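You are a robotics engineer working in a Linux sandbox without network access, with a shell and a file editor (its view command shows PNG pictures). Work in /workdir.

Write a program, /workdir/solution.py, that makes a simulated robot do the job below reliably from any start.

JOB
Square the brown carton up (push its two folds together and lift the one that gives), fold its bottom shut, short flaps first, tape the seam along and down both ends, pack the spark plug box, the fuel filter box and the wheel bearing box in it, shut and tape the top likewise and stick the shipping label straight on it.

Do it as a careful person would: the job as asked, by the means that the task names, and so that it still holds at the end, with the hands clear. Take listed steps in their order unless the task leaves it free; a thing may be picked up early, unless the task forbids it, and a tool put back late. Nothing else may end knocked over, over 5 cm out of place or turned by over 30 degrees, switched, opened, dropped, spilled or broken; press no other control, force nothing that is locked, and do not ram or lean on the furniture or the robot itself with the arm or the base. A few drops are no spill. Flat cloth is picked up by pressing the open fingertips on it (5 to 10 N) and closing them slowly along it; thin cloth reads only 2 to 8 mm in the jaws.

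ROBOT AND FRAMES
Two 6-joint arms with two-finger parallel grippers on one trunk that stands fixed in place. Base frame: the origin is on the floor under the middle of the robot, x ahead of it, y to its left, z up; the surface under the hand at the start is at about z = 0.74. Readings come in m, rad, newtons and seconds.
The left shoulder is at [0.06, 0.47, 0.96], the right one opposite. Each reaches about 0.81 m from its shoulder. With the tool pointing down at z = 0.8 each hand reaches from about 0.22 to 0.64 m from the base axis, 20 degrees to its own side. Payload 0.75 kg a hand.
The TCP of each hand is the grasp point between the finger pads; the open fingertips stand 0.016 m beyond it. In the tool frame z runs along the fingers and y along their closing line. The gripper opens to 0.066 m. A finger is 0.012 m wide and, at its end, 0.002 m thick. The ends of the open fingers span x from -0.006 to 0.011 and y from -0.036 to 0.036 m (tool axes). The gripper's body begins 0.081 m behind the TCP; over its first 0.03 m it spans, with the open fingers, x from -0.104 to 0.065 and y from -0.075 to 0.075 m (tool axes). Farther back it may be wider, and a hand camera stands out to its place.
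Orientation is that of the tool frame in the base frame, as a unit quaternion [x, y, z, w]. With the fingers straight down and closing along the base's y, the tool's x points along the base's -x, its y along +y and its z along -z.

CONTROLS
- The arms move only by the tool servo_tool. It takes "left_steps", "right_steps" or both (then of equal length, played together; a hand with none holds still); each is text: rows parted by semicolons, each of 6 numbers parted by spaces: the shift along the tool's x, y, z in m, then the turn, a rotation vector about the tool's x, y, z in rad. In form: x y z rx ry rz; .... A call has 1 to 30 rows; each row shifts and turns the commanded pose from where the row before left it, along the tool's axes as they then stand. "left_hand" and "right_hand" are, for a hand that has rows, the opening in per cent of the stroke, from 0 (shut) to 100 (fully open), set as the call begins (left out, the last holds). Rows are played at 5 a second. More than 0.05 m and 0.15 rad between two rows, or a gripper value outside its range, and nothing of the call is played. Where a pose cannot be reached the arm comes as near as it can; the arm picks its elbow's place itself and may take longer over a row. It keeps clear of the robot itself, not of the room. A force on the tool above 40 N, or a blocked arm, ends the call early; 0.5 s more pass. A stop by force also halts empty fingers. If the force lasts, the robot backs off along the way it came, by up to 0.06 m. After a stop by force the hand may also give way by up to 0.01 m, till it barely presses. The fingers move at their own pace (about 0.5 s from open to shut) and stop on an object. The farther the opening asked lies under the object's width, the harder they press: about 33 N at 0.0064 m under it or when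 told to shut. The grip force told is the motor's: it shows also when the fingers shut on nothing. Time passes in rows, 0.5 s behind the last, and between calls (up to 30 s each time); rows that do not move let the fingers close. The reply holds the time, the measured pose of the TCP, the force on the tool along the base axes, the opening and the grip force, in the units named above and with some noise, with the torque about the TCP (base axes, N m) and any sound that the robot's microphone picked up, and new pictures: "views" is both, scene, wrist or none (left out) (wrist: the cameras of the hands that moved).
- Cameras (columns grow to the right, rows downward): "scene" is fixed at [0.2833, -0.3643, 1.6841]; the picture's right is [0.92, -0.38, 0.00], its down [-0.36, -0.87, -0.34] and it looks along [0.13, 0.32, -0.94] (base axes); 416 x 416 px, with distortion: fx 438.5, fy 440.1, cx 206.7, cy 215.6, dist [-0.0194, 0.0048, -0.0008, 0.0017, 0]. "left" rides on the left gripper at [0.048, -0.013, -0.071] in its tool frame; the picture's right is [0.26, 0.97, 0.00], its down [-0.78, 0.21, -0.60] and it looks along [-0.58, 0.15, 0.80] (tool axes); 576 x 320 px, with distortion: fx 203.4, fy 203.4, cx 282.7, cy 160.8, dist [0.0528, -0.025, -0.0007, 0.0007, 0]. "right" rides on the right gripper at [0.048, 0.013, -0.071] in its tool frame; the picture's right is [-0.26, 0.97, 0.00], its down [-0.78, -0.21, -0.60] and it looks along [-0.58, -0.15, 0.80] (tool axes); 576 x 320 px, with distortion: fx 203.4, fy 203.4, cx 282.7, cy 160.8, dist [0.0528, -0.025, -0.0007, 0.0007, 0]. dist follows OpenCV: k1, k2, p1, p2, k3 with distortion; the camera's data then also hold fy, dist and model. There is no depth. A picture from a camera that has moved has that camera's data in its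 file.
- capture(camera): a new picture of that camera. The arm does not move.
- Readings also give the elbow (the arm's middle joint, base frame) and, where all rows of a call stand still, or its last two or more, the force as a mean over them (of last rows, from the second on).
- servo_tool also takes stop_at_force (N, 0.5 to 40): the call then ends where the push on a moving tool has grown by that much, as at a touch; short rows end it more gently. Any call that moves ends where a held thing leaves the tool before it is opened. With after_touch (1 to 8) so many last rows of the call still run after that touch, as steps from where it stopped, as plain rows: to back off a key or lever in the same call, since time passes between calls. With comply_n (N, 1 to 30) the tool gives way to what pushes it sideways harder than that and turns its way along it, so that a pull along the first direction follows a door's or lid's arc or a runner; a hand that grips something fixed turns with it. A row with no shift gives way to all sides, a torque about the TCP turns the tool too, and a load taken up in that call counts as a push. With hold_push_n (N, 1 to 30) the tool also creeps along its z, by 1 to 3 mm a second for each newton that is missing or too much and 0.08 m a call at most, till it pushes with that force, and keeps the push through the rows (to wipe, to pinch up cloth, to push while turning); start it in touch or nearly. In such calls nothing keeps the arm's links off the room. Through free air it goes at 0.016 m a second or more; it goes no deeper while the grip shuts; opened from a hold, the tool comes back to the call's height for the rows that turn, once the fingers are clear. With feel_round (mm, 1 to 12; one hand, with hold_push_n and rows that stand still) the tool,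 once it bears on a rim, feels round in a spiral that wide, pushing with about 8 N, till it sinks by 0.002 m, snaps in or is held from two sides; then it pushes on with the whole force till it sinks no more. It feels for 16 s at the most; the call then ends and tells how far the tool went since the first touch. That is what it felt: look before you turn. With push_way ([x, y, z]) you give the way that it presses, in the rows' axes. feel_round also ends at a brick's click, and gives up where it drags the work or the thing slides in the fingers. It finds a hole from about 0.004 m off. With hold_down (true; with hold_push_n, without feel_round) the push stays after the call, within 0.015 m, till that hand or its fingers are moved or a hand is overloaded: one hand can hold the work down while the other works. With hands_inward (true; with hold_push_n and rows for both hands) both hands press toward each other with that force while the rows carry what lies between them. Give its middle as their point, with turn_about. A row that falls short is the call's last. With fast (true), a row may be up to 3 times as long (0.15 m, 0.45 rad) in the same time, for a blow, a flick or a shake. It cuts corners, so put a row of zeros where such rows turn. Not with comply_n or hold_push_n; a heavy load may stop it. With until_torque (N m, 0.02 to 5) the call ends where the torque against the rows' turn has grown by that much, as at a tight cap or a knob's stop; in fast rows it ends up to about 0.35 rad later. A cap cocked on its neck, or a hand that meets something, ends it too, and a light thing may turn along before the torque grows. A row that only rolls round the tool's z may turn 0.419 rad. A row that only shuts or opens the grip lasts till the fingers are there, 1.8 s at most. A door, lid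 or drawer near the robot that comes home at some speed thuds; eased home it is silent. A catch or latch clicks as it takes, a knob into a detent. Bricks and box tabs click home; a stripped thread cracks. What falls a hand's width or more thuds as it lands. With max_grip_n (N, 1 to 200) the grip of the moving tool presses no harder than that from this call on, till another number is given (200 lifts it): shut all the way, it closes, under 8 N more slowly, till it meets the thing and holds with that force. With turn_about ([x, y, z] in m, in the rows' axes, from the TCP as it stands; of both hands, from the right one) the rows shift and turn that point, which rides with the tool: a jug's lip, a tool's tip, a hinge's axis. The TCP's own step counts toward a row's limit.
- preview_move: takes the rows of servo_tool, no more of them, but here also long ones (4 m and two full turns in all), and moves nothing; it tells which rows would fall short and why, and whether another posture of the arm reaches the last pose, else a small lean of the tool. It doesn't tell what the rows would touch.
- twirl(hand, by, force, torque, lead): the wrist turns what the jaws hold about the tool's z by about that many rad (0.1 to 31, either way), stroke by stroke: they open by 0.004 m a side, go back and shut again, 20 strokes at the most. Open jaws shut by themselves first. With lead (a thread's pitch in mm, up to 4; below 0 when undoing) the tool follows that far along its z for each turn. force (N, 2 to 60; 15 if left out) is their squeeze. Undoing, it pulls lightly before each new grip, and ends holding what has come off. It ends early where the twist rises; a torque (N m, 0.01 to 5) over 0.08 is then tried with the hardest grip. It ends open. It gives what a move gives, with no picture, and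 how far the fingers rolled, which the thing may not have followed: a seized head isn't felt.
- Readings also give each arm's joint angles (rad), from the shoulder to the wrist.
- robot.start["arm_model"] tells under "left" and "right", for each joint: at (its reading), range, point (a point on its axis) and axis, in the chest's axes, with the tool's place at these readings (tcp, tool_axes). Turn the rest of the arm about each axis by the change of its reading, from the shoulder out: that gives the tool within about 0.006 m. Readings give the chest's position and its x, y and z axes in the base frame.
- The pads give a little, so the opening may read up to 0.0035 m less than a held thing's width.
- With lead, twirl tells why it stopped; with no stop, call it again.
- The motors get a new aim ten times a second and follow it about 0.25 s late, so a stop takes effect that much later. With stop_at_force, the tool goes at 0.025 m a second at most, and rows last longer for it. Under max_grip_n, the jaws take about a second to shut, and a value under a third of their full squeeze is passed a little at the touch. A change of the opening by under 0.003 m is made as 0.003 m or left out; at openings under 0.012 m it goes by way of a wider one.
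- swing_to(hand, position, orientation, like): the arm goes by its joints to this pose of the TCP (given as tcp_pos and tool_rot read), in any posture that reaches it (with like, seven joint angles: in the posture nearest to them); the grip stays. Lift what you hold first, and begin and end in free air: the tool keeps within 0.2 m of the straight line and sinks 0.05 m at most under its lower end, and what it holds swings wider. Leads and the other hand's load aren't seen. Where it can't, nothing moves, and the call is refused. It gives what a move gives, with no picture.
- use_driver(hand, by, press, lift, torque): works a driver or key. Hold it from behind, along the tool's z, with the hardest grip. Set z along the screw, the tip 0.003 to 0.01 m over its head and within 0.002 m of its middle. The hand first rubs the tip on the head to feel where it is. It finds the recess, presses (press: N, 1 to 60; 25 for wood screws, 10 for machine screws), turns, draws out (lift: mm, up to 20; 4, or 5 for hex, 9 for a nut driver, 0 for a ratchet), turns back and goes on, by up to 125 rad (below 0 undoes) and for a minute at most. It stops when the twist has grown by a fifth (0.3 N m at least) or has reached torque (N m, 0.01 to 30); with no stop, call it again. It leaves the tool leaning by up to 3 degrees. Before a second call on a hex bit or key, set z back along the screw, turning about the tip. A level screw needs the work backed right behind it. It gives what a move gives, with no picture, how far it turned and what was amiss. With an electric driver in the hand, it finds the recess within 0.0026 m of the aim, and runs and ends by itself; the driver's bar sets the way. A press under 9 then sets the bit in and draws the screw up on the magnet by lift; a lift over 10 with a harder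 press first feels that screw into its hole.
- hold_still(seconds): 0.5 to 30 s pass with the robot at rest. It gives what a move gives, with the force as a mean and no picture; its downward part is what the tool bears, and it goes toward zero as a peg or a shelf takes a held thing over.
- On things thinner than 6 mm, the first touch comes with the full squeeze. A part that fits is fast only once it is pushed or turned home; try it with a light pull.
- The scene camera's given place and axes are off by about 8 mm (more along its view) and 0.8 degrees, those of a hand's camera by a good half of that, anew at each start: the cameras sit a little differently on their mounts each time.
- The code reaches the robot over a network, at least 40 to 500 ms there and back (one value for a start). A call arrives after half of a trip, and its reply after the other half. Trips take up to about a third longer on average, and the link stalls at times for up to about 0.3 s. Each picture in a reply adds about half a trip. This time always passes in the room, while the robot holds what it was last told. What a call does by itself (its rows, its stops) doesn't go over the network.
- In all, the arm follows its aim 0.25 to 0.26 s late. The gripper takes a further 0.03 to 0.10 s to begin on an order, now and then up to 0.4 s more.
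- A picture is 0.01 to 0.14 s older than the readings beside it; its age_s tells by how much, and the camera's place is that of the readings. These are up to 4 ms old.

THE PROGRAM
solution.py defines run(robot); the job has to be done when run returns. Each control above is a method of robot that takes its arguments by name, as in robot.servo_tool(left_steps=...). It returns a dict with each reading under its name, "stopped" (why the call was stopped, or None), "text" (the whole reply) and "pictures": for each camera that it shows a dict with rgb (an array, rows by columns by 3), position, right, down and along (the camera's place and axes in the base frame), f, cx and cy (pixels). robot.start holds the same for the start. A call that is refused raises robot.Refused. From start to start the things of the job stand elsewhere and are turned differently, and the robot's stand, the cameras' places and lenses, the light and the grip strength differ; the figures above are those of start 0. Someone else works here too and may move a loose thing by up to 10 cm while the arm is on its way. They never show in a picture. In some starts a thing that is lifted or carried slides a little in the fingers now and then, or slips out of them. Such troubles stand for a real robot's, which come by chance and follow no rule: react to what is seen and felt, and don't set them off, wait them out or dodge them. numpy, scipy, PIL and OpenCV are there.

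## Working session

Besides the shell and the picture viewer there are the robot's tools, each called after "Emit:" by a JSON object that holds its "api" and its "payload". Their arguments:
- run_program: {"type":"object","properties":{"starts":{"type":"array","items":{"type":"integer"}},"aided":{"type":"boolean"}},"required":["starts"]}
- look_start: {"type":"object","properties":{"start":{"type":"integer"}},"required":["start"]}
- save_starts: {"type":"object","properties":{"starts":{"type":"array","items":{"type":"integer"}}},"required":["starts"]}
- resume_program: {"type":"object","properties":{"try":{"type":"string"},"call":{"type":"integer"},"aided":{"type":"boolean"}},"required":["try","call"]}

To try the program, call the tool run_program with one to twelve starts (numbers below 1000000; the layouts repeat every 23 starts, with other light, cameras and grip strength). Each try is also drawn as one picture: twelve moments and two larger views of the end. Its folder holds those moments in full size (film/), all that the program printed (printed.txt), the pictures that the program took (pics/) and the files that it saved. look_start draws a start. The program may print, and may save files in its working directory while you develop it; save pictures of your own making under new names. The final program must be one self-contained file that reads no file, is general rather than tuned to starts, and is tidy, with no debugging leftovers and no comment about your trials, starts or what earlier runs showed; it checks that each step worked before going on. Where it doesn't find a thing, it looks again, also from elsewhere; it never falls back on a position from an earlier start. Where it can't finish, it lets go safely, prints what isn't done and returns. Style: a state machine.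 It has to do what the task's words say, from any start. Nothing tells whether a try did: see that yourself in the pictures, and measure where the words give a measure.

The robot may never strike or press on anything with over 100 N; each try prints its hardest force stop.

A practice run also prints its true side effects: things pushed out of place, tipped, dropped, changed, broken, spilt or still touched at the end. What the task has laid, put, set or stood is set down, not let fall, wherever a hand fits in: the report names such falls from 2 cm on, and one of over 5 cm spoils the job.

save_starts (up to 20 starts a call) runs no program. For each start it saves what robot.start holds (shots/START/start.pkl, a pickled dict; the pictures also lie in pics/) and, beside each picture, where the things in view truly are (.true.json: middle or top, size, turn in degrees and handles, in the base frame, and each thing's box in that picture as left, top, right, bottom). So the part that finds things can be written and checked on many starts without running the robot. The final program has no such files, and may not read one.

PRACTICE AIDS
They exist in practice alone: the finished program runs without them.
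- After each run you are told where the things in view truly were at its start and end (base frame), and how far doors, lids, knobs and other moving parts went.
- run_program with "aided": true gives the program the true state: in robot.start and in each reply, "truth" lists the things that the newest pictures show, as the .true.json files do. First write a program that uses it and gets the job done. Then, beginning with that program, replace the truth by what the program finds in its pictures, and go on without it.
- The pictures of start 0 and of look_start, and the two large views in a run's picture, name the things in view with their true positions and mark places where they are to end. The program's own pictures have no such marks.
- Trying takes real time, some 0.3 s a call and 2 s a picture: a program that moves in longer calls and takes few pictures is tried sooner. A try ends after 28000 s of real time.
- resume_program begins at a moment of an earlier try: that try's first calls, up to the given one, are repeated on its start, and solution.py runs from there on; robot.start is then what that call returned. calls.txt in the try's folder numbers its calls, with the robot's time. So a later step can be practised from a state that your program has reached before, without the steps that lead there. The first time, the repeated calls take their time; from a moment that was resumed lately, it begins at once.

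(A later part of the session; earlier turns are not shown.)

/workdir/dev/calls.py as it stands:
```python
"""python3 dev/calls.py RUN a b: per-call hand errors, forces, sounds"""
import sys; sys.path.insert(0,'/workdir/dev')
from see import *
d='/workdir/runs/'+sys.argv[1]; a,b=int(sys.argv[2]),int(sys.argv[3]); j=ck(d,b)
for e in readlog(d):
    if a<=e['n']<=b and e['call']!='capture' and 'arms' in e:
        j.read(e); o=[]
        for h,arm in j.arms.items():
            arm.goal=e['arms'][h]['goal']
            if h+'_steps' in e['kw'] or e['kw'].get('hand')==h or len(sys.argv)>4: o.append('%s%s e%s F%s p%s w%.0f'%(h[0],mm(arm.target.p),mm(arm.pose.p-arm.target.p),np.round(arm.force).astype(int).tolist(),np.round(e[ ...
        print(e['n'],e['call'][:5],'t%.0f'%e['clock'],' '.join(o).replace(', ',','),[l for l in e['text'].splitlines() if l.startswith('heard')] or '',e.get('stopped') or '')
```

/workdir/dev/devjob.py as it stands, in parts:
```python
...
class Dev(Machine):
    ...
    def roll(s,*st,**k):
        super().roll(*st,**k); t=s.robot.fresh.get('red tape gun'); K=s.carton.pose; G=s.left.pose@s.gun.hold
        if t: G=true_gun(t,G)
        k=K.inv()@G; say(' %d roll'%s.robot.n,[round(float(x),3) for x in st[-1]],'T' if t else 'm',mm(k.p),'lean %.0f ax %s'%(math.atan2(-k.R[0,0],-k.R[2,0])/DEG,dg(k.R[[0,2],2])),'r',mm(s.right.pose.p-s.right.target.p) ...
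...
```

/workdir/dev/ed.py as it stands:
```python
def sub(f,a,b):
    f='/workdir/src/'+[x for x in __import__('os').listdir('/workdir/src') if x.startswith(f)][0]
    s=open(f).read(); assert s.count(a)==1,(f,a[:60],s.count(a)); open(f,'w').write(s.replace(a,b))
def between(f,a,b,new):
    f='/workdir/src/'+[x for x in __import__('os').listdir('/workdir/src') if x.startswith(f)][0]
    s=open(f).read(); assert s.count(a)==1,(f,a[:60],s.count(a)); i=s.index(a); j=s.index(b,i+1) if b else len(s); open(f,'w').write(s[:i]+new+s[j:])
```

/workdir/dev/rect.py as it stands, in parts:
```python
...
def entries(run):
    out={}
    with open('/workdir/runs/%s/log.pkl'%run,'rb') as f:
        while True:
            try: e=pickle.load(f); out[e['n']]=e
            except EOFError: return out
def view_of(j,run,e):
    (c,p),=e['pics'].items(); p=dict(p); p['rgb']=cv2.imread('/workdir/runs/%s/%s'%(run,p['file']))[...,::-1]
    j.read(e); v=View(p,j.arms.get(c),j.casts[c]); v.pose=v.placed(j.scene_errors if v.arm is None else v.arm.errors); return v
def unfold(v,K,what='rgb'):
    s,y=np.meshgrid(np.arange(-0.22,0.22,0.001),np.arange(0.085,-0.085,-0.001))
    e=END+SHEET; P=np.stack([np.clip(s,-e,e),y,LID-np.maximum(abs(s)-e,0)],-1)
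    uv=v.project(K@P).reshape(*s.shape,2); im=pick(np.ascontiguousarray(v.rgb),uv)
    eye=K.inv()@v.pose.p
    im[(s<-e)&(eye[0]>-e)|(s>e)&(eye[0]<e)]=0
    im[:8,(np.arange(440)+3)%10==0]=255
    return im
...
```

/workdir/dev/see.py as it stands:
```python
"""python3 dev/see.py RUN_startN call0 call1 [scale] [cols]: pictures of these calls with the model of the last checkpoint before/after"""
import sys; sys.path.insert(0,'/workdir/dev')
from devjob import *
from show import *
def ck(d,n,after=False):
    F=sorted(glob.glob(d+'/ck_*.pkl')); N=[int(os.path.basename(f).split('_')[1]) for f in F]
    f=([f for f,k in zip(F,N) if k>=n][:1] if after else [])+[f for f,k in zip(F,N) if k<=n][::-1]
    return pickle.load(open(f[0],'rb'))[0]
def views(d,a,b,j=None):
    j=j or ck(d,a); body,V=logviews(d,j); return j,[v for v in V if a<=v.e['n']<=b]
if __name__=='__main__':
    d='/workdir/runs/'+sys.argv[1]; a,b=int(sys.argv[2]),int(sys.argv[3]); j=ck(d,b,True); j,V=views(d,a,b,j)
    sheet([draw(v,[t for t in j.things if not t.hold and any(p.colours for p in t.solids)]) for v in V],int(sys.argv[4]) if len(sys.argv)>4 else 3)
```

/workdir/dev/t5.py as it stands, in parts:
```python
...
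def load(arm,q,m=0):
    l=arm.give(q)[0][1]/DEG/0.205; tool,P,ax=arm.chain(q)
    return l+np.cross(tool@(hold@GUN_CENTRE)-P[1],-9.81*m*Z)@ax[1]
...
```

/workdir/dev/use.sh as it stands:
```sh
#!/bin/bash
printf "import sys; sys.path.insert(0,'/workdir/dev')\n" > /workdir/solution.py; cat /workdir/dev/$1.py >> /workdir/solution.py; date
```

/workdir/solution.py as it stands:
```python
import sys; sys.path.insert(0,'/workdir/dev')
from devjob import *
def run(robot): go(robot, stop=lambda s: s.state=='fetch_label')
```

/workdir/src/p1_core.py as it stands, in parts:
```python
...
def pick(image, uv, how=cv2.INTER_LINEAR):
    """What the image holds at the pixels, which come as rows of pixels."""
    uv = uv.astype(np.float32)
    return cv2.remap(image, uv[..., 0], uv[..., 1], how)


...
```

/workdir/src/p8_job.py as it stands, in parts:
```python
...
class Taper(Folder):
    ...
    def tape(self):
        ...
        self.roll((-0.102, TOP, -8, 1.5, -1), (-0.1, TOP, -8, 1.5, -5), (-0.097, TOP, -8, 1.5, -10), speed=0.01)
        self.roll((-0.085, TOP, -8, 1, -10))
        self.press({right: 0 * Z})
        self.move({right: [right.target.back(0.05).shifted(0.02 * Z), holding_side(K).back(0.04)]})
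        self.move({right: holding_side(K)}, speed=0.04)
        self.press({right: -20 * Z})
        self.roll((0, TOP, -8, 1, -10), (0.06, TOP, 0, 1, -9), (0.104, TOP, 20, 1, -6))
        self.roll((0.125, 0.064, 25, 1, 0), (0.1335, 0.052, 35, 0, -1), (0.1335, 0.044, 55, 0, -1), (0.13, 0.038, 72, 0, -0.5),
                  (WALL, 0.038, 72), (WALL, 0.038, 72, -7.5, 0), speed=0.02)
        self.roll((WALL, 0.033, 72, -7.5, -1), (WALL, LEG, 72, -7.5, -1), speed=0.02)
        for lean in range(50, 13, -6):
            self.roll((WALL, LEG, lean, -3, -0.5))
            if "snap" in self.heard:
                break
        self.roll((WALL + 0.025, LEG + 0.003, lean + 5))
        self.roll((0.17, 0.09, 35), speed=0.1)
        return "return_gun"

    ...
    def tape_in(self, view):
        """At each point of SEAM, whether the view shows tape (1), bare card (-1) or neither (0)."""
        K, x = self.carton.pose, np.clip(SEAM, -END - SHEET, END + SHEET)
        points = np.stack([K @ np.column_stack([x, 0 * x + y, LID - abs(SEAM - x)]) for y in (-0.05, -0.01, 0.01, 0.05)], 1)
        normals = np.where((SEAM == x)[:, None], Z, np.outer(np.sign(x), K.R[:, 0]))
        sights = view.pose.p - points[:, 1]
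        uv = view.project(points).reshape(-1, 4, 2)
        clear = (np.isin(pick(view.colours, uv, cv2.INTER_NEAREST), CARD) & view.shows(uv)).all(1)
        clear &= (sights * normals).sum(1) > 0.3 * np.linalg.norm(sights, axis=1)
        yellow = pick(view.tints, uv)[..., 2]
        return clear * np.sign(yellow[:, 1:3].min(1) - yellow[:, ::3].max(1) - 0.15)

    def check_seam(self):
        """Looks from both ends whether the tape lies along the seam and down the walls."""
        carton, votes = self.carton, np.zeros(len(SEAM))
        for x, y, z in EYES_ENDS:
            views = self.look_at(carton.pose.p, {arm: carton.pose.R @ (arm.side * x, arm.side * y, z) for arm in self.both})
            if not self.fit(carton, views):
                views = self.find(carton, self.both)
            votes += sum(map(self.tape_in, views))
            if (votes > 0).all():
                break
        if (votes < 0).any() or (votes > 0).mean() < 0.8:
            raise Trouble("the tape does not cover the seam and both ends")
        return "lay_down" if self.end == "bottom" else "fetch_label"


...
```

View /workdir/v/b.png

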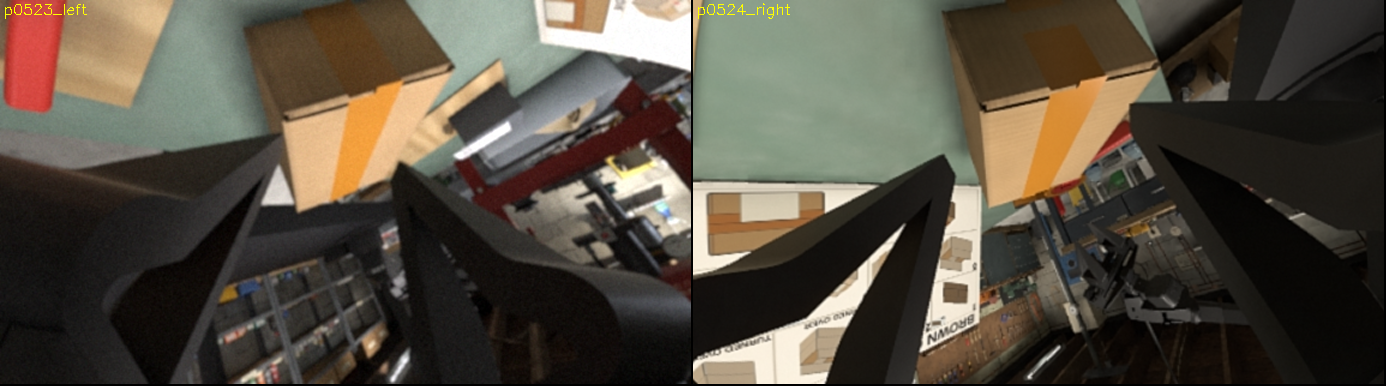

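```bash
cd /workdir; python3 - <<'E'
import sys; sys.path.insert(0,'/workdir/dev')
from rect import *
run='098_start0'; j,n=pickle.load(open(glob.glob('/workdir/runs/%s/ck_525*'%run)[0],'rb')); E=entries(run)
a=unfold(view_of(j,run,E[523]),j.carton.pose)[30:140,300:]; b=unfold(view_of(j,run,E[524]),j.carton.pose)[30:140,:140]
im=np.hstack([b,a]).astype(float); im=np.clip(im*2.0,0,255).astype(np.uint8)
cv2.imwrite('v/a.png',cv2.resize(im[...,::-1],None,fx=4.5,fy=4.5,interpolation=cv2.INTER_CUBIC))
E
python3 dev/calls.py 097_start0 503 512
```

```text
503 servo t739 l[517,164,1048] e[-62,-56,0] F[-8,5,0] p[1,1,-6] w22 ['heard: rip, rip, rip, rip, rip'] 
504 servo t742 l[517,164,1048] e[1,0,-4] F[-8,2,1] p[1,1,-6] w22 ['heard: rip, rip'] 
505 servo t749 l[631,275,921] e[-42,-42,78] F[-9,2,-1] p[-5,-5,0] w22  
506 servo t756 l[631,275,921] e[0,-1,-4] F[14,5,-9] p[-5,-5,0] w23 ['heard: rip'] 
507 servo t758 l[631,275,893] e[0,-3,-1] F[-2,7,1] p[-5,-5,-1] w23 ['heard: rip, rip'] 
508 servo t761 l[598,243,951] e[-2,-4,-5] F[10,0,-12] p[-2,-2,0] w23  
509 servo t762 l[586,231,963] e[-2,-4,-4] F[12,0,-11] p[-2,-2,0] w23  
510 servo t763 l[574,219,974] e[0,-2,-3] F[12,-1,-11] p[-2,-2,0] w23 ['heard: snap'] 
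511 servo t765 l[602,247,968] e[0,-2,-2] F[-9,1,0] p[0,0,0] w23  
512 servo t767 l[599,244,1058] e[1,-1,-2] F[0,1,-11] p[0,0,0] w23  
```

View /workdir/v/a.png

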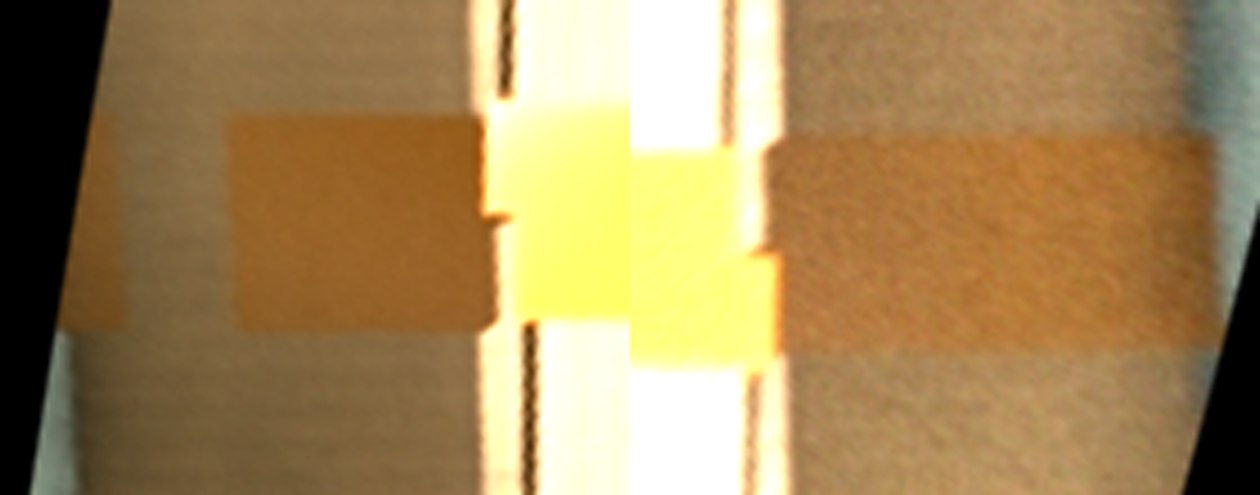

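```bash
cd /workdir/dev; python3 - <<'E'
from ed import *
sub('p8','''        yellow = pick(view.tints, uv)[..., 2]
        return clear * np.sign(yellow[:, 1:3].min(1) - yellow[:, ::3].max(1) - 0.15)''','''        warmth = pick(view.tints, uv)[..., 1:].sum(2)
        return clear * np.sign(warmth[:, 1:3].min(1) - warmth[:, ::3].mean(1) - 0.16)''')
sub('p8','''        for x, y, z in EYES_ENDS:
''','''        carton.spread = STANDING_SPREAD[:7]
        for x, y, z in EYES_ENDS:
''')
sub('p8','''(WALL, 0.038, 72, -7.5, 0), speed=0.02)
        self.roll((WALL, 0.033, 72, -7.5, -1), (WALL, LEG, 72, -7.5, -1), speed=0.02)''','''(WALL, 0.038, 72, -8.5, 0), speed=0.02)
        self.roll((WALL, 0.033, 72, -8.5, -1), (WALL, LEG, 72, -8.5, -1), speed=0.02)''')
E
cd ..; dev/use.sh f7
```

```text
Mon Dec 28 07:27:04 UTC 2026
```

Emit:
{"api": "run_program", "payload": {"starts": [1,3,5,7,8,11,13,15], "aided": true}}

```text
start 1: the program ran to its end; ended at 286 s after 171 calls; force stops 0; side effects: pk carton is still touched; pk carton back is still touched; picture: runs/099_start1/film.png
truly, at the start (base frame, m): spark plug box middle [0.283, -0.351, 0.759], turned -91.0 degrees; brown carton inside top [0.346, 0.068, 0.818], turned -93.0 degrees; fuel filter box middle [0.357, -0.376, 0.763], turned -91.0 degrees; wheel bearing box middle [0.363, -0.267, 0.758], turned -91.0 degrees; shipping label middle [0.488, -0.343, 0.821], turned -91.0 degrees; brown carton back wall middle [0.382, -0.084, 0.751], turned to 178.0 degrees (shut 90.0, open 0.0); brown carton back bottom flap middle [0.293, -0.08, 0.751], turned to 0.0 degrees (shut 90.0, open 0.0); brown carton front bottom flap middle [0.302, 0.07, 0.742], turned to 0.0 degrees (shut 90.0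, open 0.0); brown carton left wall middle [0.392, 0.1, 0.748], turned to 2.0 degrees (shut 90.0, open 0.0); brown carton left bottom flap middle [0.307, 0.105, 0.748], turned to 0.0 degrees (shut 90.0, open 0.0); brown carton right wall middle [0.38, -0.12, 0.744], turned to 2.0 degrees (shut 90.0, open 0.0); brown carton right bottom flap middle [0.295, -0.115, 0.744], turned to -0.0 degrees (shut 90.0, open 0.0); brown carton back top flap middle [0.471, -0.089, 0.751], turned to 0.0 degrees (shut 90.0, open 0.0); brown carton front top flap middle [0.479, 0.06, 0.742], turned to 0.0 degrees (shut 90.0, open 0.0); brown carton left top flap middle [0.477, 0.096, 0.748], turned to 0.0 degrees (shut 90.0, open 0.0); spares board middle [0.408, -0.322, 0.743], turned -91.0 degrees
truly, at the end (base frame, m): brown carton middle [0.352, 0.118, 0.882], turned -144.0 degrees; spark plug box middle [0.283, -0.351, 0.759], turned -91.0 degrees; brown carton inside top [0.398, 0.055, 0.923], turned -144.0 degrees; fuel filter box middle [0.357, -0.376, 0.763], turned -91.0 degrees; wheel bearing box middle [0.363, -0.267, 0.758], turned -91.0 degrees; shipping label middle [0.488, -0.343, 0.821], turned -91.0 degrees; brown carton back wall middle [0.395, -0.029, 0.877], turned to 110.0 degrees (shut 90.0, open 0.0); brown carton back bottom flap middle [0.406, -0.042, 0.962], turned to -20.6 degrees (shut 90.0, open 0.0); brown carton front bottom flap middle [0.346, 0.127, 0.968], turned to -21.5 degrees (shut 90.0, open 0.0); brown carton back top flap middle [0.392, -0.027, 0.788], turned to 0.0 degrees (shut 90.0, open 0.0); brown carton front top flap middle [0.349, 0.12, 0.793], turned to -0.1 degrees (shut 90.0, open 0.0); brown carton right wall middle [0.283,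 -0.021, 0.88], turned to 70.0 degrees (shut 90.0, open 0.0); brown carton left wall middle [0.464, 0.109, 0.878], turned to 70.0 degrees (shut 90.0, open 0.0); brown carton right bottom flap middle [0.286, -0.023, 0.965], turned to 0.7 degrees (shut 90.0, open 0.0); brown carton right top flap middle [0.28, -0.018, 0.796], turned to 0.2 degrees (shut 90.0, open 0.0); brown carton left bottom flap middle [0.467, 0.107, 0.963], turned to 0.0 degrees (shut 90.0, open 0.0)
truly, parts that move: brown carton back wall turns from 90 (shut) to 0 (open) degrees: 178 at the start, 45 to 178 on the way, 110 at the end; brown carton back bottom flap turns from 90 (shut) to 0 (open) degrees: 0 at the start, -41.7 to 0 on the way, -20.6 at the end; brown carton front bottom flap turns from 90 (shut) to 0 (open) degrees: 0 at the start, -43.5 to 0.2 on the way, -21.5 at the end; brown carton left wall turns from 90 (shut) to 0 (open) degrees: 2 at the start, 2 to 135 on the way, 70 at the end; brown carton left bottom flap turns from 90 (shut) to 0 (open) degrees: 0 at the start, 0 to 0 on the way, 0 at the end; brown carton right wall turns from 90 (shut) to 0 (open) degrees: 2 at the start, 2 to 135 on the way, 70 at the end; brown carton right bottom flap turns from 90 (shut) to 0 (open) degrees: -0 at the start, -0 to 0.7 on the way, 0.7 at the end; brown carton back top flap turns from 90 (shut) to 0 (open) degrees: 0 at the start, 0 to 1.8 on the way, 0 at the end

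start 3: the program ran to its end; ended at 353 s after 213 calls; force stops 0; side effects: none; picture: runs/099_start3/film.png
truly, at the start (base frame, m): spark plug box middle [0.29, -0.354, 0.759], turned -95.0 degrees; brown carton inside top [0.338, 0.072, 0.818], turned -78.0 degrees; fuel filter box middle [0.363, -0.385, 0.763], turned -95.0 degrees; wheel bearing box middle [0.377, -0.276, 0.758], turned -95.0 degrees; shipping label middle [0.495, -0.361, 0.821], turned -95.0 degrees; brown carton back bottom flap middle [0.326, -0.084, 0.751], turned to 0.0 degrees (shut 90.0, open 0.0); brown carton front bottom flap middle [0.295, 0.063, 0.742], turned to 0.0 degrees (shut 90.0, open 0.0); brown carton left bottom flap middle [0.292, 0.098, 0.748], turned to 0.0 degrees (shut 90.0, open 0.0); brown carton right bottom flap middle [0.337, -0.117, 0.744], turned to -0.0 degrees (shut 90.0, open 0.0); brown carton back wall middle [0.413, -0.065, 0.751], turned to 178.0 degrees (shut 90.0, open 0.0); brown carton left wall middle [0.375, 0.116, 0.748], turned to 2.0 degrees (shut 90.0, open 0.0); brown carton right wall middle [0.42, -0.1, 0.744], turned to 2.0 degrees (shut 90.0, open 0.0); spares board middle [0.417, -0.334, 0.743], turned -95.0 degrees; label feeder middle [0.521, -0.363, 0.783], turned -95.0 degrees; brown carton back top flap middle [0.5, -0.047, 0.751], turned to 0.0 degrees (shut 90.0, open 0.0); brown carton front top flap middle [0.469, 0.1, 0.742], turned to 0.0 degrees (shut 90.0, open 0.0)
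truly, at the end (base frame, m): brown carton middle [0.322, 0.101, 0.866], turned -143.0 degrees; spark plug box middle [0.29, -0.354, 0.759], turned -95.0 degrees; brown carton inside top [0.369, 0.04, 0.911], turned -143.0 degrees; fuel filter box middle [0.363, -0.385, 0.763], turned -95.0 degrees; wheel bearing box middle [0.377, -0.276, 0.758], turned -95.0 degrees; shipping label middle [0.495, -0.361, 0.821], turned -95.0 degrees; brown carton left bottom flap middle [0.425, 0.084, 0.913], turned to 90.0 degrees (shut 90.0, open 0.0); brown carton right bottom flap middle [0.309, -0.007, 0.913], turned to 90.0 degrees (shut 90.0, open 0.0); brown carton right wall middle [0.278, -0.03, 0.866], turned to 88.2 degrees (shut 90.0, open 0.0); brown carton left wall middle [0.456, 0.106, 0.866], turned to 88.2 degrees (shut 90.0, open 0.0); brown carton front bottom flap middle [0.345, 0.071, 0.917], turned to 90.2 degrees (shut 90.0, open 0.0); brown carton back bottom flap middle [0.389, 0.006, 0.917], turned to 90.3 degrees (shut 90.0, open 0.0); brown carton back wall middle [0.412, -0.024, 0.866], turned to 91.8 degrees (shut 90.0, open 0.0); brown carton right top flap middle [0.278, -0.029, 0.782], turned to 0.0 degrees (shut 90.0, open 0.0); red tape gun middle [0.484, 0.311, 0.775], turned 0.0 degrees; brown carton left top flap middle [0.456, 0.106, 0.782], turned to 0.0 degrees (shut 90.0, open 0.0)
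truly, parts that move: brown carton back bottom flap turns from 90 (shut) to 0 (open) degrees: 0 at the start, -43.4 to 90.3 on the way, 90.3 at the end; brown carton front bottom flap turns from 90 (shut) to 0 (open) degrees: 0 at the start, -41.7 to 90.3 on the way, 90.2 at the end; brown carton left bottom flap turns from 90 (shut) to 0 (open) degrees: 0 at the start, 0 to 153.8 on the way, 90 at the end; brown carton right bottom flap turns from 90 (shut) to 0 (open) degrees: -0 at the start, -0 to 152.3 on the way, 90 at the end; brown carton back wall turns from 90 (shut) to 0 (open) degrees: 178 at the start, 45 to 178 on the way, 91.8 at the end; brown carton left wall turns from 90 (shut) to 0 (open) degrees: 2 at the start, 2 to 135 on the way, 88.2 at the end; brown carton right wall turns from 90 (shut) to 0 (open) degrees: 2 at the start, 2 to 135 on the way, 88.2 at the end; brown carton back top flap turns from 90 (shut) to 0 (open) degrees: 0 at the start, 0 to 2.8 on the way, 1.7 at the end

start 5: the program ran to its end; ended at 276 s after 175 calls; force stops 0; side effects: pk gun is still touched; pk carton back bottom is still touched; pk carton front bottom is still touched; picture: runs/099_start5/film.png
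truly, at the start (base frame, m): spark plug box middle [0.339, -0.328, 0.759], turned -88.0 degrees; brown carton inside top [0.379, 0.082, 0.818], turned -88.0 degrees; fuel filter box middle [0.415, -0.351, 0.763], turned -88.0 degrees; wheel bearing box middle [0.416, -0.241, 0.758], turned -88.0 degrees; shipping label middle [0.544, -0.312, 0.821], turned -88.0 degrees; brown carton front bottom flap middle [0.335, 0.081, 0.742], turned to 0.0 degrees (shut 90.0, open 0.0); brown carton left bottom flap middle [0.337, 0.116, 0.748], turned to 0.0 degrees (shut 90.0, open 0.0); brown carton back bottom flap middle [0.34, -0.069, 0.751], turned to 0.0 degrees (shut 90.0, open 0.0); brown carton left wall middle [0.422, 0.119, 0.748], turned to 2.0 degrees (shut 90.0, open 0.0); brown carton back wall middle [0.429, -0.066, 0.751], turned to 178.0 degrees (shut 90.0, open 0.0); brown carton front top flap middle [0.512, 0.087, 0.742], turned to 0.0 degrees (shut 90.0, open 0.0); brown carton left top flap middle [0.507, 0.122, 0.748], turned to 0.0 degrees (shut 90.0, open 0.0); brown carton back top flap middle [0.517, -0.063, 0.751], turned to 0.0 degrees (shut 90.0, open 0.0); spares board middle [0.463, -0.294, 0.743], turned -88.0 degrees; label feeder middle [0.57, -0.311, 0.783], turned -88.0 degrees; red tape gun middle [0.536, 0.32, 0.775], turned 3.0 degrees
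truly, at the end (base frame, m): brown carton middle [0.33, 0.101, 0.866], turned -143.0 degrees; spark plug box middle [0.339, -0.328, 0.759], turned -88.0 degrees; brown carton inside top [0.376, 0.039, 0.911], turned -143.0 degrees; fuel filter box middle [0.415, -0.351, 0.763], turned -88.0 degrees; wheel bearing box middle [0.416, -0.241, 0.758], turned -88.0 degrees; shipping label middle [0.544, -0.312, 0.821], turned -88.0 degrees; brown carton back bottom flap middle [0.396, 0.006, 0.917], turned to 90.3 degrees (shut 90.0, open 0.0); brown carton front bottom flap middle [0.353, 0.07, 0.917], turned to 90.3 degrees (shut 90.0, open 0.0); tape gun board middle [0.538, 0.32, 0.743], turned -87.0 degrees; brown carton left bottom flap middle [0.433, 0.083, 0.913], turned to 90.0 degrees (shut 90.0, open 0.0); red tape gun middle [0.537, 0.319, 0.777], turned 5.0 degrees; brown carton right bottom flap middle [0.316, -0.007, 0.913], turned to 90.0 degrees (shut 90.0, open 0.0); brown carton back wall middle [0.419, -0.025, 0.866], turned to 91.7 degrees (shut 90.0, open 0.0); brown carton left wall middle [0.464, 0.105, 0.866], turned to 88.3 degrees (shut 90.0, open 0.0); brown carton front top flap middle [0.331, 0.1, 0.778], turned to 1.9 degrees (shut 90.0, open 0.0); brown carton left top flap middle [0.464, 0.105, 0.782], turned to 0.0 degrees (shut 90.0, open 0.0)
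truly, parts that move: brown carton front bottom flap turns from 90 (shut) to 0 (open) degrees: 0 at the start, -41.5 to 90.3 on the way, 90.3 at the end; brown carton left bottom flap turns from 90 (shut) to 0 (open) degrees: 0 at the start, 0 to 153.5 on the way, 90 at the end; brown carton back bottom flap turns from 90 (shut) to 0 (open) degrees: 0 at the start, -42.8 to 90.3 on the way, 90.3 at the end; brown carton left wall turns from 90 (shut) to 0 (open) degrees: 2 at the start, 2 to 135 on the way, 88.3 at the end; brown carton back wall turns from 90 (shut) to 0 (open) degrees: 178 at the start, 45 to 178 on the way, 91.7 at the end; brown carton front top flap turns from 90 (shut) to 0 (open) degrees: 0 at the start, -0.1 to 2 on the way, 1.9 at the end; brown carton left top flap turns from 90 (shut) to 0 (open) degrees: 0 at the start, 0 to 0 on the way, 0 at the end; brown carton back top flap turns from 90 (shut) to 0 (open) degrees: 0 at the start, 0 to 1.9 on the way, 0.1 at the end

start 7: the program ran to its end; ended at 143 s after 85 calls; force stops 0; side effects: none; picture: runs/099_start7/film.png
truly, at the start (base frame, m): spark plug box middle [0.339, -0.31, 0.759], turned -88.0 degrees; brown carton inside top [0.421, 0.094, 0.819], turned -84.0 degrees; fuel filter box middle [0.415, -0.332, 0.763], turned -88.0 degrees; wheel bearing box middle [0.416, -0.222, 0.758], turned -88.0 degrees; shipping label middle [0.544, -0.292, 0.821], turned -88.0 degrees; brown carton left bottom flap middle [0.377, 0.124, 0.749], turned to 0.0 degrees (shut 90.0, open 0.0); brown carton front bottom flap middle [0.377, 0.089, 0.742], turned to 0.0 degrees (shut 90.0, open 0.0); brown carton left wall middle [0.462, 0.133, 0.748], turned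 to 2.0 degrees (shut 90.0, open 0.0); brown carton back bottom flap middle [0.393, -0.06, 0.751], turned to -0.0 degrees (shut 90.0, open 0.0); spares board middle [0.463, -0.275, 0.743], turned -88.0 degrees; brown carton left top flap middle [0.546, 0.142, 0.748], turned to 0.0 degrees (shut 90.0, open 0.0); brown carton back wall middle [0.481, -0.051, 0.751], turned to 178.0 degrees (shut 90.0, open 0.0); brown carton front top flap middle [0.554, 0.108, 0.742], turned to 0.1 degrees (shut 90.0, open 0.0); label feeder middle [0.57, -0.291, 0.783], turned -88.0 degrees; brown carton back top flap middle [0.569, -0.041, 0.751], turned to 0.0 degrees (shut 90.0, open 0.0); red tape gun middle [0.59, 0.318, 0.775], turned 0.0 degrees
truly, at the end (base frame, m): brown carton middle [0.481, 0.081, 0.742], turned -93.0 degrees; spark plug box middle [0.339, -0.31, 0.759], turned -88.0 degrees; brown carton inside top [0.436, 0.083, 0.819], turned -93.0 degrees; fuel filter box middle [0.415, -0.332, 0.763], turned -88.0 degrees; wheel bearing box middle [0.416, -0.222, 0.758], turned -88.0 degrees; shipping label middle [0.543, -0.292, 0.821], turned -88.0 degrees; brown carton right wall middle [0.47, -0.104, 0.745], turned to 2.1 degrees (shut 90.0, open 0.0); brown carton left wall middle [0.483, 0.116, 0.749], turned to 2.1 degrees (shut 90.0, open 0.0); brown carton back wall middle [0.472, -0.069, 0.752], turned to 177.9 degrees (shut 90.0, open 0.0); brown carton left bottom flap middle [0.398, 0.121, 0.749], turned to 0.0 degrees (shut 90.0, open 0.0); brown carton right bottom flap middle [0.385, -0.099, 0.746], turned to 0.8 degrees (shut 90.0, open 0.0); brown carton right top flap middle [0.555, -0.109, 0.746], turned to 0.1 degrees (shut 90.0, open 0.0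); brown carton back bottom flap middle [0.383, -0.064, 0.752], turned to -0.4 degrees (shut 90.0, open 0.0); brown carton left top flap middle [0.568, 0.111, 0.749], turned to 0.2 degrees (shut 90.0, open 0.0); brown carton back top flap middle [0.561, -0.074, 0.752], turned to 0.0 degrees (shut 90.0, open 0.0); brown carton front bottom flap middle [0.392, 0.086, 0.742], turned to 0.1 degrees (shut 90.0, open 0.0)
truly, parts that move: brown carton left bottom flap turns from 90 (shut) to 0 (open) degrees: 0 at the start, 0 to 0 on the way, 0 at the end; brown carton front bottom flap turns from 90 (shut) to 0 (open) degrees: 0 at the start, 0 to 0.1 on the way, 0.1 at the end; brown carton left wall turns from 90 (shut) to 0 (open) degrees: 2 at the start, 2 to 5.5 on the way, 2.1 at the end; brown carton back bottom flap turns from 90 (shut) to 0 (open) degrees: -0 at the start, -0.8 to -0 on the way, -0.4 at the end; brown carton left top flap turns from 90 (shut) to 0 (open) degrees: 0 at the start, 0 to 0.4 on the way, 0.2 at the end; brown carton back wall turns from 90 (shut) to 0 (open) degrees: 178 at the start, 174.5 to 178 on the way, 177.9 at the end; brown carton front top flap turns from 90 (shut) to 0 (open) degrees: 0.1 at the start, -0 to 0.2 on the way, -0 at the end; brown carton back top flap turns from 90 (shut) to 0 (open) degrees: 0 at the start, 0 to 0 on the way, 0 at the end

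start 8: the program ran to its end; ended at 142 s after 81 calls; force stops 0; side effects: none; picture: runs/099_start8/film.png
truly, at the start (base frame, m): spark plug box middle [0.349, -0.247, 0.759], turned -176.0 degrees; brown carton inside top [0.407, 0.082, 0.818], turned -98.0 degrees; fuel filter box middle [0.329, -0.324, 0.763], turned -176.0 degrees; wheel bearing box middle [0.439, -0.322, 0.758], turned -176.0 degrees; shipping label middle [0.372, -0.451, 0.821], turned -176.0 degrees; brown carton front bottom flap middle [0.363, 0.088, 0.742], turned to 0.0 degrees (shut 90.0, open 0.0); brown carton back bottom flap middle [0.343, -0.061, 0.751], turned to 0.0 degrees (shut 90.0, open 0.0); brown carton left bottom flap middle [0.371, 0.122, 0.748], turned to 0.0 degrees (shut 90.0, open 0.0); brown carton back wall middle [0.431, -0.072, 0.751], turned to 178.0 degrees (shut 90.0, open 0.0); brown carton left wall middle [0.455, 0.111, 0.748], turned to 2.0 degrees (shut 90.0, open 0.0); brown carton right bottom flap middle [0.342, -0.096, 0.744], turned to -0.0 degrees (shut 90.0, open 0.0); spares board middle [0.387, -0.37, 0.743], turned -176.0 degrees; brown carton right wall middle [0.426, -0.107, 0.744], turned to 2.0 degrees (shut 90.0, open 0.0); label feeder middle [0.374, -0.477, 0.783], turned -176.0 degrees; brown carton front top flap middle [0.539, 0.064, 0.742], turned to 0.0 degrees (shut 90.0, open 0.0); brown carton back top flap middle [0.519, -0.084, 0.751], turned to 0.0 degrees (shut 90.0, open 0.0)
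truly, at the end (base frame, m): brown carton middle [0.425, 0.054, 0.742], turned -90.0 degrees; spark plug box middle [0.349, -0.247, 0.759], turned -176.0 degrees; fuel filter box middle [0.329, -0.324, 0.763], turned -176.0 degrees; wheel bearing box middle [0.439, -0.322, 0.758], turned -176.0 degrees; shipping label middle [0.372, -0.451, 0.821], turned -176.0 degrees; brown carton back bottom flap middle [0.336, 0.028, 0.893], turned to 0.1 degrees (shut 90.0, open 0.0); brown carton back wall middle [0.425, 0.027, 0.893], turned to 100.2 degrees (shut 90.0, open 0.0); brown carton right bottom flap middle [0.339, -0.071, 0.817], turned to 0.2 degrees (shut 90.0, open 0.0); brown carton left bottom flap middle [0.341, 0.153, 0.818], turned to 0.0 degrees (shut 90.0, open 0.0); brown carton right wall middle [0.424, -0.071, 0.817], turned to 79.8 degrees (shut 90.0, open 0.0); brown carton left wall middle [0.426, 0.152, 0.818], turned to 79.8 degrees (shut 90.0, open 0.0); brown carton back top flap middle [0.514, 0.027, 0.893], turned to 0.1 degrees (shut 90.0, open 0.0); brown carton front bottom flap middle [0.336, 0.054, 0.742], turned to 0.1 degrees (shut 90.0, open 0.0); brown carton right top flap middle [0.509, -0.072, 0.817], turned to 0.3 degrees (shut 90.0, open 0.0); brown carton left top flap middle [0.511, 0.152, 0.818], turned to 0.0 degrees (shut 90.0, open 0.0); red tape gun middle [0.463, 0.329, 0.775], turned -4.0 degrees
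truly, parts that move: brown carton front bottom flap turns from 90 (shut) to 0 (open) degrees: 0 at the start, 0 to 0.1 on the way, 0.1 at the end; brown carton back bottom flap turns from 90 (shut) to 0 (open) degrees: 0 at the start, 0 to 0.1 on the way, 0.1 at the end; brown carton left bottom flap turns from 90 (shut) to 0 (open) degrees: 0 at the start, 0 to 0 on the way, 0 at the end; brown carton back wall turns from 90 (shut) to 0 (open) degrees: 178 at the start, 45 to 178 on the way, 100.2 at the end; brown carton left wall turns from 90 (shut) to 0 (open) degrees: 2 at the start, 2 to 135 on the way, 79.8 at the end; brown carton right bottom flap turns from 90 (shut) to 0 (open) degrees: -0 at the start, -0 to 0.2 on the way, 0.2 at the end; brown carton right wall turns from 90 (shut) to 0 (open) degrees: 2 at the start, 2 to 135 on the way, 79.8 at the end; brown carton front top flap turns from 90 (shut) to 0 (open) degrees: 0 at the start, 0 to 0.1 on the way, 0 at the end

start 11: the program ran to its end; ended at 390 s after 263 calls; force stops 0; side effects: none; picture: runs/099_start11/film.png
truly, at the start (base frame, m): spark plug box middle [0.305, -0.307, 0.759], turned -86.0 degrees; brown carton inside top [0.359, 0.111, 0.818], turned -83.0 degrees; fuel filter box middle [0.382, -0.327, 0.763], turned -86.0 degrees; wheel bearing box middle [0.379, -0.217, 0.758], turned -86.0 degrees; shipping label middle [0.509, -0.282, 0.821], turned -86.0 degrees; brown carton left bottom flap middle [0.315, 0.141, 0.748], turned to 0.0 degrees (shut 90.0, open 0.0); label feeder middle [0.535, -0.28, 0.783], turned -86.0 degrees; spares board middle [0.428, -0.268, 0.743], turned -86.0 degrees; brown carton front bottom flap middle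 [0.316, 0.106, 0.742], turned to 0.0 degrees (shut 90.0, open 0.0); brown carton left wall middle [0.399, 0.152, 0.748], turned to 2.0 degrees (shut 90.0, open 0.0); brown carton back bottom flap middle [0.334, -0.043, 0.751], turned to 0.0 degrees (shut 90.0, open 0.0); brown carton back wall middle [0.422, -0.032, 0.751], turned to 178.0 degrees (shut 90.0, open 0.0); brown carton left top flap middle [0.484, 0.162, 0.748], turned to 0.0 degrees (shut 90.0, open 0.0); brown carton front top flap middle [0.492, 0.128, 0.742], turned to 0.0 degrees (shut 90.0, open 0.0); brown carton back top flap middle [0.51, -0.021, 0.751], turned to 0.0 degrees (shut 90.0, open 0.0)
truly, at the end (base frame, m): brown carton middle [0.341, 0.106, 0.866], turned -146.0 degrees; spark plug box middle [0.305, -0.307, 0.759], turned -86.0 degrees; brown carton inside top [0.384, 0.043, 0.911], turned -146.0 degrees; fuel filter box middle [0.382, -0.327, 0.763], turned -86.0 degrees; wheel bearing box middle [0.379, -0.217, 0.758], turned -86.0 degrees; shipping label middle [0.509, -0.282, 0.821], turned -86.0 degrees; brown carton right bottom flap middle [0.321, -0.002, 0.913], turned to 90.0 degrees (shut 90.0, open 0.0); brown carton left bottom flap middle [0.442, 0.084, 0.913], turned to 90.1 degrees (shut 90.0, open 0.0); brown carton right wall middle [0.289, -0.022, 0.866], turned to 87.5 degrees (shut 90.0, open 0.0); brown carton front bottom flap middle [0.362, 0.075, 0.917], turned to 90.2 degrees (shut 90.0, open 0.0); brown carton back bottom flap middle [0.401, 0.007, 0.917], turned to 90.3 degrees (shut 90.0, open 0.0); brown carton left wall middle [0.474, 0.104, 0.866], turned to 87.5 degrees (shut 90.0, open 0.0); brown carton back wall middle [0.422, -0.024, 0.866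], turned to 92.5 degrees (shut 90.0, open 0.0); brown carton right top flap middle [0.289, -0.022, 0.782], turned to 0.1 degrees (shut 90.0, open 0.0); brown carton left top flap middle [0.474, 0.104, 0.782], turned to 0.0 degrees (shut 90.0, open 0.0); red tape gun middle [0.481, 0.358, 0.775], turned -4.0 degrees
truly, parts that move: brown carton left bottom flap turns from 90 (shut) to 0 (open) degrees: 0 at the start, 0 to 153.7 on the way, 90.1 at the end; brown carton front bottom flap turns from 90 (shut) to 0 (open) degrees: 0 at the start, -43.6 to 90.3 on the way, 90.2 at the end; brown carton left wall turns from 90 (shut) to 0 (open) degrees: 2 at the start, 2 to 135 on the way, 87.5 at the end; brown carton back bottom flap turns from 90 (shut) to 0 (open) degrees: 0 at the start, -40.1 to 90.3 on the way, 90.3 at the end; brown carton back wall turns from 90 (shut) to 0 (open) degrees: 178 at the start, 45 to 178 on the way, 92.5 at the end; brown carton left top flap turns from 90 (shut) to 0 (open) degrees: 0 at the start, 0 to 0 on the way, 0 at the end; brown carton front top flap turns from 90 (shut) to 0 (open) degrees: 0 at the start, -0.9 to 1.4 on the way, 1.4 at the end; brown carton back top flap turns from 90 (shut) to 0 (open) degrees: 0 at the start, -0.4 to 2.1 on the way, -0.4 at the end

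start 13: the program ran to its end; ended at 372 s after 214 calls; force stops 0; side effects: pk gun is still touched; pk carton back bottom is still touched; pk carton front bottom is still touched; picture: runs/099_start13/film.png
truly, at the start (base frame, m): spark plug box middle [0.35, -0.306, 0.759], turned -92.0 degrees; brown carton inside top [0.389, 0.097, 0.818], turned -94.0 degrees; fuel filter box middle [0.424, -0.334, 0.763], turned -92.0 degrees; wheel bearing box middle [0.434, -0.224, 0.758], turned -92.0 degrees; shipping label middle [0.555, -0.304, 0.821], turned -92.0 degrees; brown carton back bottom flap middle [0.333, -0.049, 0.751], turned to 0.0 degrees (shut 90.0, open 0.0); brown carton back wall middle [0.421, -0.056, 0.751], turned to 178.0 degrees (shut 90.0, open 0.0); brown carton right bottom flap middle [0.334, -0.085, 0.744], turned to -0.0 degrees (shut 90.0, open 0.0); brown carton front bottom flap middle [0.344, 0.1, 0.742], turned to 0.0 degrees (shut 90.0, open 0.0); brown carton left bottom flap middle [0.351, 0.135, 0.748], turned to 0.0 degrees (shut 90.0, open 0.0); brown carton left wall middle [0.436, 0.128, 0.748], turned to 2.0 degrees (shut 90.0, open 0.0); brown carton back top flap middle [0.51, -0.063, 0.751], turned to 0.0 degrees (shut 90.0, open 0.0); brown carton front top flap middle [0.522, 0.086, 0.742], turned to 0.0 degrees (shut 90.0, open 0.0); brown carton left top flap middle [0.52, 0.122, 0.748], turned to 0.0 degrees (shut 90.0, open 0.0); spares board middle [0.476, -0.281, 0.743], turned -92.0 degrees; label feeder middle [0.581, -0.306, 0.783], turned -92.0 degrees
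truly, at the end (base frame, m): brown carton middle [0.332, 0.1, 0.866], turned -146.0 degrees; spark plug box middle [0.35, -0.306, 0.759], turned -92.0 degrees; brown carton inside top [0.375, 0.037, 0.911], turned -146.0 degrees; fuel filter box middle [0.424, -0.334, 0.763], turned -92.0 degrees; wheel bearing box middle [0.434, -0.224, 0.758], turned -92.0 degrees; shipping label middle [0.555, -0.304, 0.821], turned -92.0 degrees; brown carton back bottom flap middle [0.392, 0.001, 0.917], turned to 90.3 degrees (shut 90.0, open 0.0); brown carton front bottom flap middle [0.353, 0.068, 0.917], turned to 90.3 degrees (shut 90.0, open 0.0); brown carton left bottom flap middle [0.433, 0.078, 0.913], turned to 90.0 degrees (shut 90.0, open 0.0); tape gun board middle [0.581, 0.34, 0.743], turned -84.0 degrees; red tape gun middle [0.579, 0.341, 0.776], turned 6.0 degrees; brown carton right bottom flap middle [0.313, -0.008, 0.913], turned to 90.0 degrees (shut 90.0, open 0.0); brown carton back wall middle [0.413, -0.03, 0.866], turned to 92.3 degrees (shut 90.0, open 0.0); brown carton left wall middle [0.465, 0.098, 0.866], turned to 87.7 degrees (shut 90.0, open 0.0); brown carton right wall middle [0.28, -0.028, 0.866], turned to 87.7 degrees (shut 90.0, open 0.0); brown carton left top flap middle [0.465, 0.098, 0.782], turned to 0.0 degrees (shut 90.0, open 0.0)
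truly, parts that move: brown carton back bottom flap turns from 90 (shut) to 0 (open) degrees: 0 at the start, -43.1 to 90.3 on the way, 90.3 at the end; brown carton back wall turns from 90 (shut) to 0 (open) degrees: 178 at the start, 45 to 178 on the way, 92.3 at the end; brown carton right bottom flap turns from 90 (shut) to 0 (open) degrees: -0 at the start, -0 to 152.5 on the way, 90 at the end; brown carton front bottom flap turns from 90 (shut) to 0 (open) degrees: 0 at the start, -43.7 to 90.3 on the way, 90.3 at the end; brown carton left bottom flap turns from 90 (shut) to 0 (open) degrees: 0 at the start, 0 to 153 on the way, 90 at the end; brown carton left wall turns from 90 (shut) to 0 (open) degrees: 2 at the start, 2 to 135 on the way, 87.7 at the end; brown carton back top flap turns from 90 (shut) to 0 (open) degrees: 0 at the start, 0 to 2.8 on the way, 0.6 at the end; brown carton front top flap turns from 90 (shut) to 0 (open) degrees: 0 at the start, -1.5 to 1.1 on the way, -0.6 at the end

start 15: the program ran to its end; ended at 562 s after 424 calls; force stops 0; side effects: none; picture: runs/099_start15/film.png
truly, at the start (base frame, m): spark plug box middle [0.362, -0.313, 0.759], turned -86.0 degrees; brown carton inside top [0.437, 0.076, 0.819], turned -89.0 degrees; fuel filter box middle [0.438, -0.334, 0.763], turned -86.0 degrees; wheel bearing box middle [0.436, -0.224, 0.758], turned -86.0 degrees; shipping label middle [0.566, -0.291, 0.821], turned -86.0 degrees; brown carton back bottom flap middle [0.396, -0.075, 0.752], turned to 0.0 degrees (shut 90.0, open 0.0); spares board middle [0.484, -0.276, 0.743], turned -86.0 degrees; brown carton left bottom flap middle [0.396, 0.11, 0.749], turned to 0.0 degrees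 (shut 90.0, open 0.0); brown carton front bottom flap middle [0.393, 0.075, 0.742], turned to 0.0 degrees (shut 90.0, open 0.0); brown carton back wall middle [0.485, -0.073, 0.752], turned to 178.0 degrees (shut 90.0, open 0.0); label feeder middle [0.592, -0.289, 0.783], turned -86.0 degrees; brown carton left wall middle [0.481, 0.112, 0.749], turned to 2.0 degrees (shut 90.0, open 0.0); brown carton back top flap middle [0.574, -0.071, 0.752], turned to 0.0 degrees (shut 90.0, open 0.0); brown carton left top flap middle [0.566, 0.114, 0.749], turned to 0.0 degrees (shut 90.0, open 0.0); brown carton front top flap middle [0.571, 0.079, 0.742], turned to 0.0 degrees (shut 90.0, open 0.0)
truly, at the end (base frame, m): brown carton middle [0.299, 0.098, 0.866], turned -135.0 degrees; spark plug box middle [0.361, -0.313, 0.759], turned -86.0 degrees; brown carton inside top [0.353, 0.043, 0.911], turned -135.0 degrees; fuel filter box middle [0.437, -0.333, 0.763], turned -86.0 degrees; wheel bearing box middle [0.435, -0.223, 0.758], turned -86.0 degrees; shipping label middle [0.565, -0.29, 0.821], turned -86.0 degrees; brown carton left bottom flap middle [0.402, 0.094, 0.913], turned to 90.0 degrees (shut 90.0, open 0.0); brown carton right bottom flap middle [0.299, -0.011, 0.913], turned to 90.0 degrees (shut 90.0, open 0.0); brown carton right wall middle [0.271, -0.037, 0.866], turned to 87.6 degrees (shut 90.0, open 0.0); brown carton left wall middle [0.431, 0.12, 0.866], turned to 87.6 degrees (shut 90.0, open 0.0); brown carton front bottom flap middle [0.326, 0.071, 0.917], turned to 90.2 degrees (shut 90.0, open 0.0); brown carton back bottom flap middle [0.376, 0.012, 0.917], turned to 90.3 degrees (shut 90.0, open 0.0); brown carton back wall middle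 [0.402, -0.015, 0.866], turned to 92.4 degrees (shut 90.0, open 0.0); brown carton right top flap middle [0.271, -0.037, 0.782], turned to 0.2 degrees (shut 90.0, open 0.0); brown carton left top flap middle [0.431, 0.12, 0.782], turned to 0.0 degrees (shut 90.0, open 0.0); brown carton back top flap middle [0.402, -0.015, 0.778], turned to 2.1 degrees (shut 90.0, open 0.0)
truly, parts that move: brown carton back bottom flap turns from 90 (shut) to 0 (open) degrees: 0 at the start, -43.1 to 90.3 on the way, 90.3 at the end; brown carton left bottom flap turns from 90 (shut) to 0 (open) degrees: 0 at the start, -0.1 to 153.7 on the way, 90 at the end; brown carton front bottom flap turns from 90 (shut) to 0 (open) degrees: 0 at the start, -44.2 to 90.3 on the way, 90.2 at the end; brown carton back wall turns from 90 (shut) to 0 (open) degrees: 178 at the start, 45 to 178 on the way, 92.4 at the end; brown carton left wall turns from 90 (shut) to 0 (open) degrees: 2 at the start, 2 to 135 on the way, 87.6 at the end; brown carton back top flap turns from 90 (shut) to 0 (open) degrees: 0 at the start, 0 to 3.4 on the way, 2.1 at the end; brown carton left top flap turns from 90 (shut) to 0 (open) degrees: 0 at the start, 0 to 0 on the way, 0 at the end; brown carton front top flap turns from 90 (shut) to 0 (open) degrees: 0 at the start, -2.2 to 1.4 on the way, 0.5 at the end
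```

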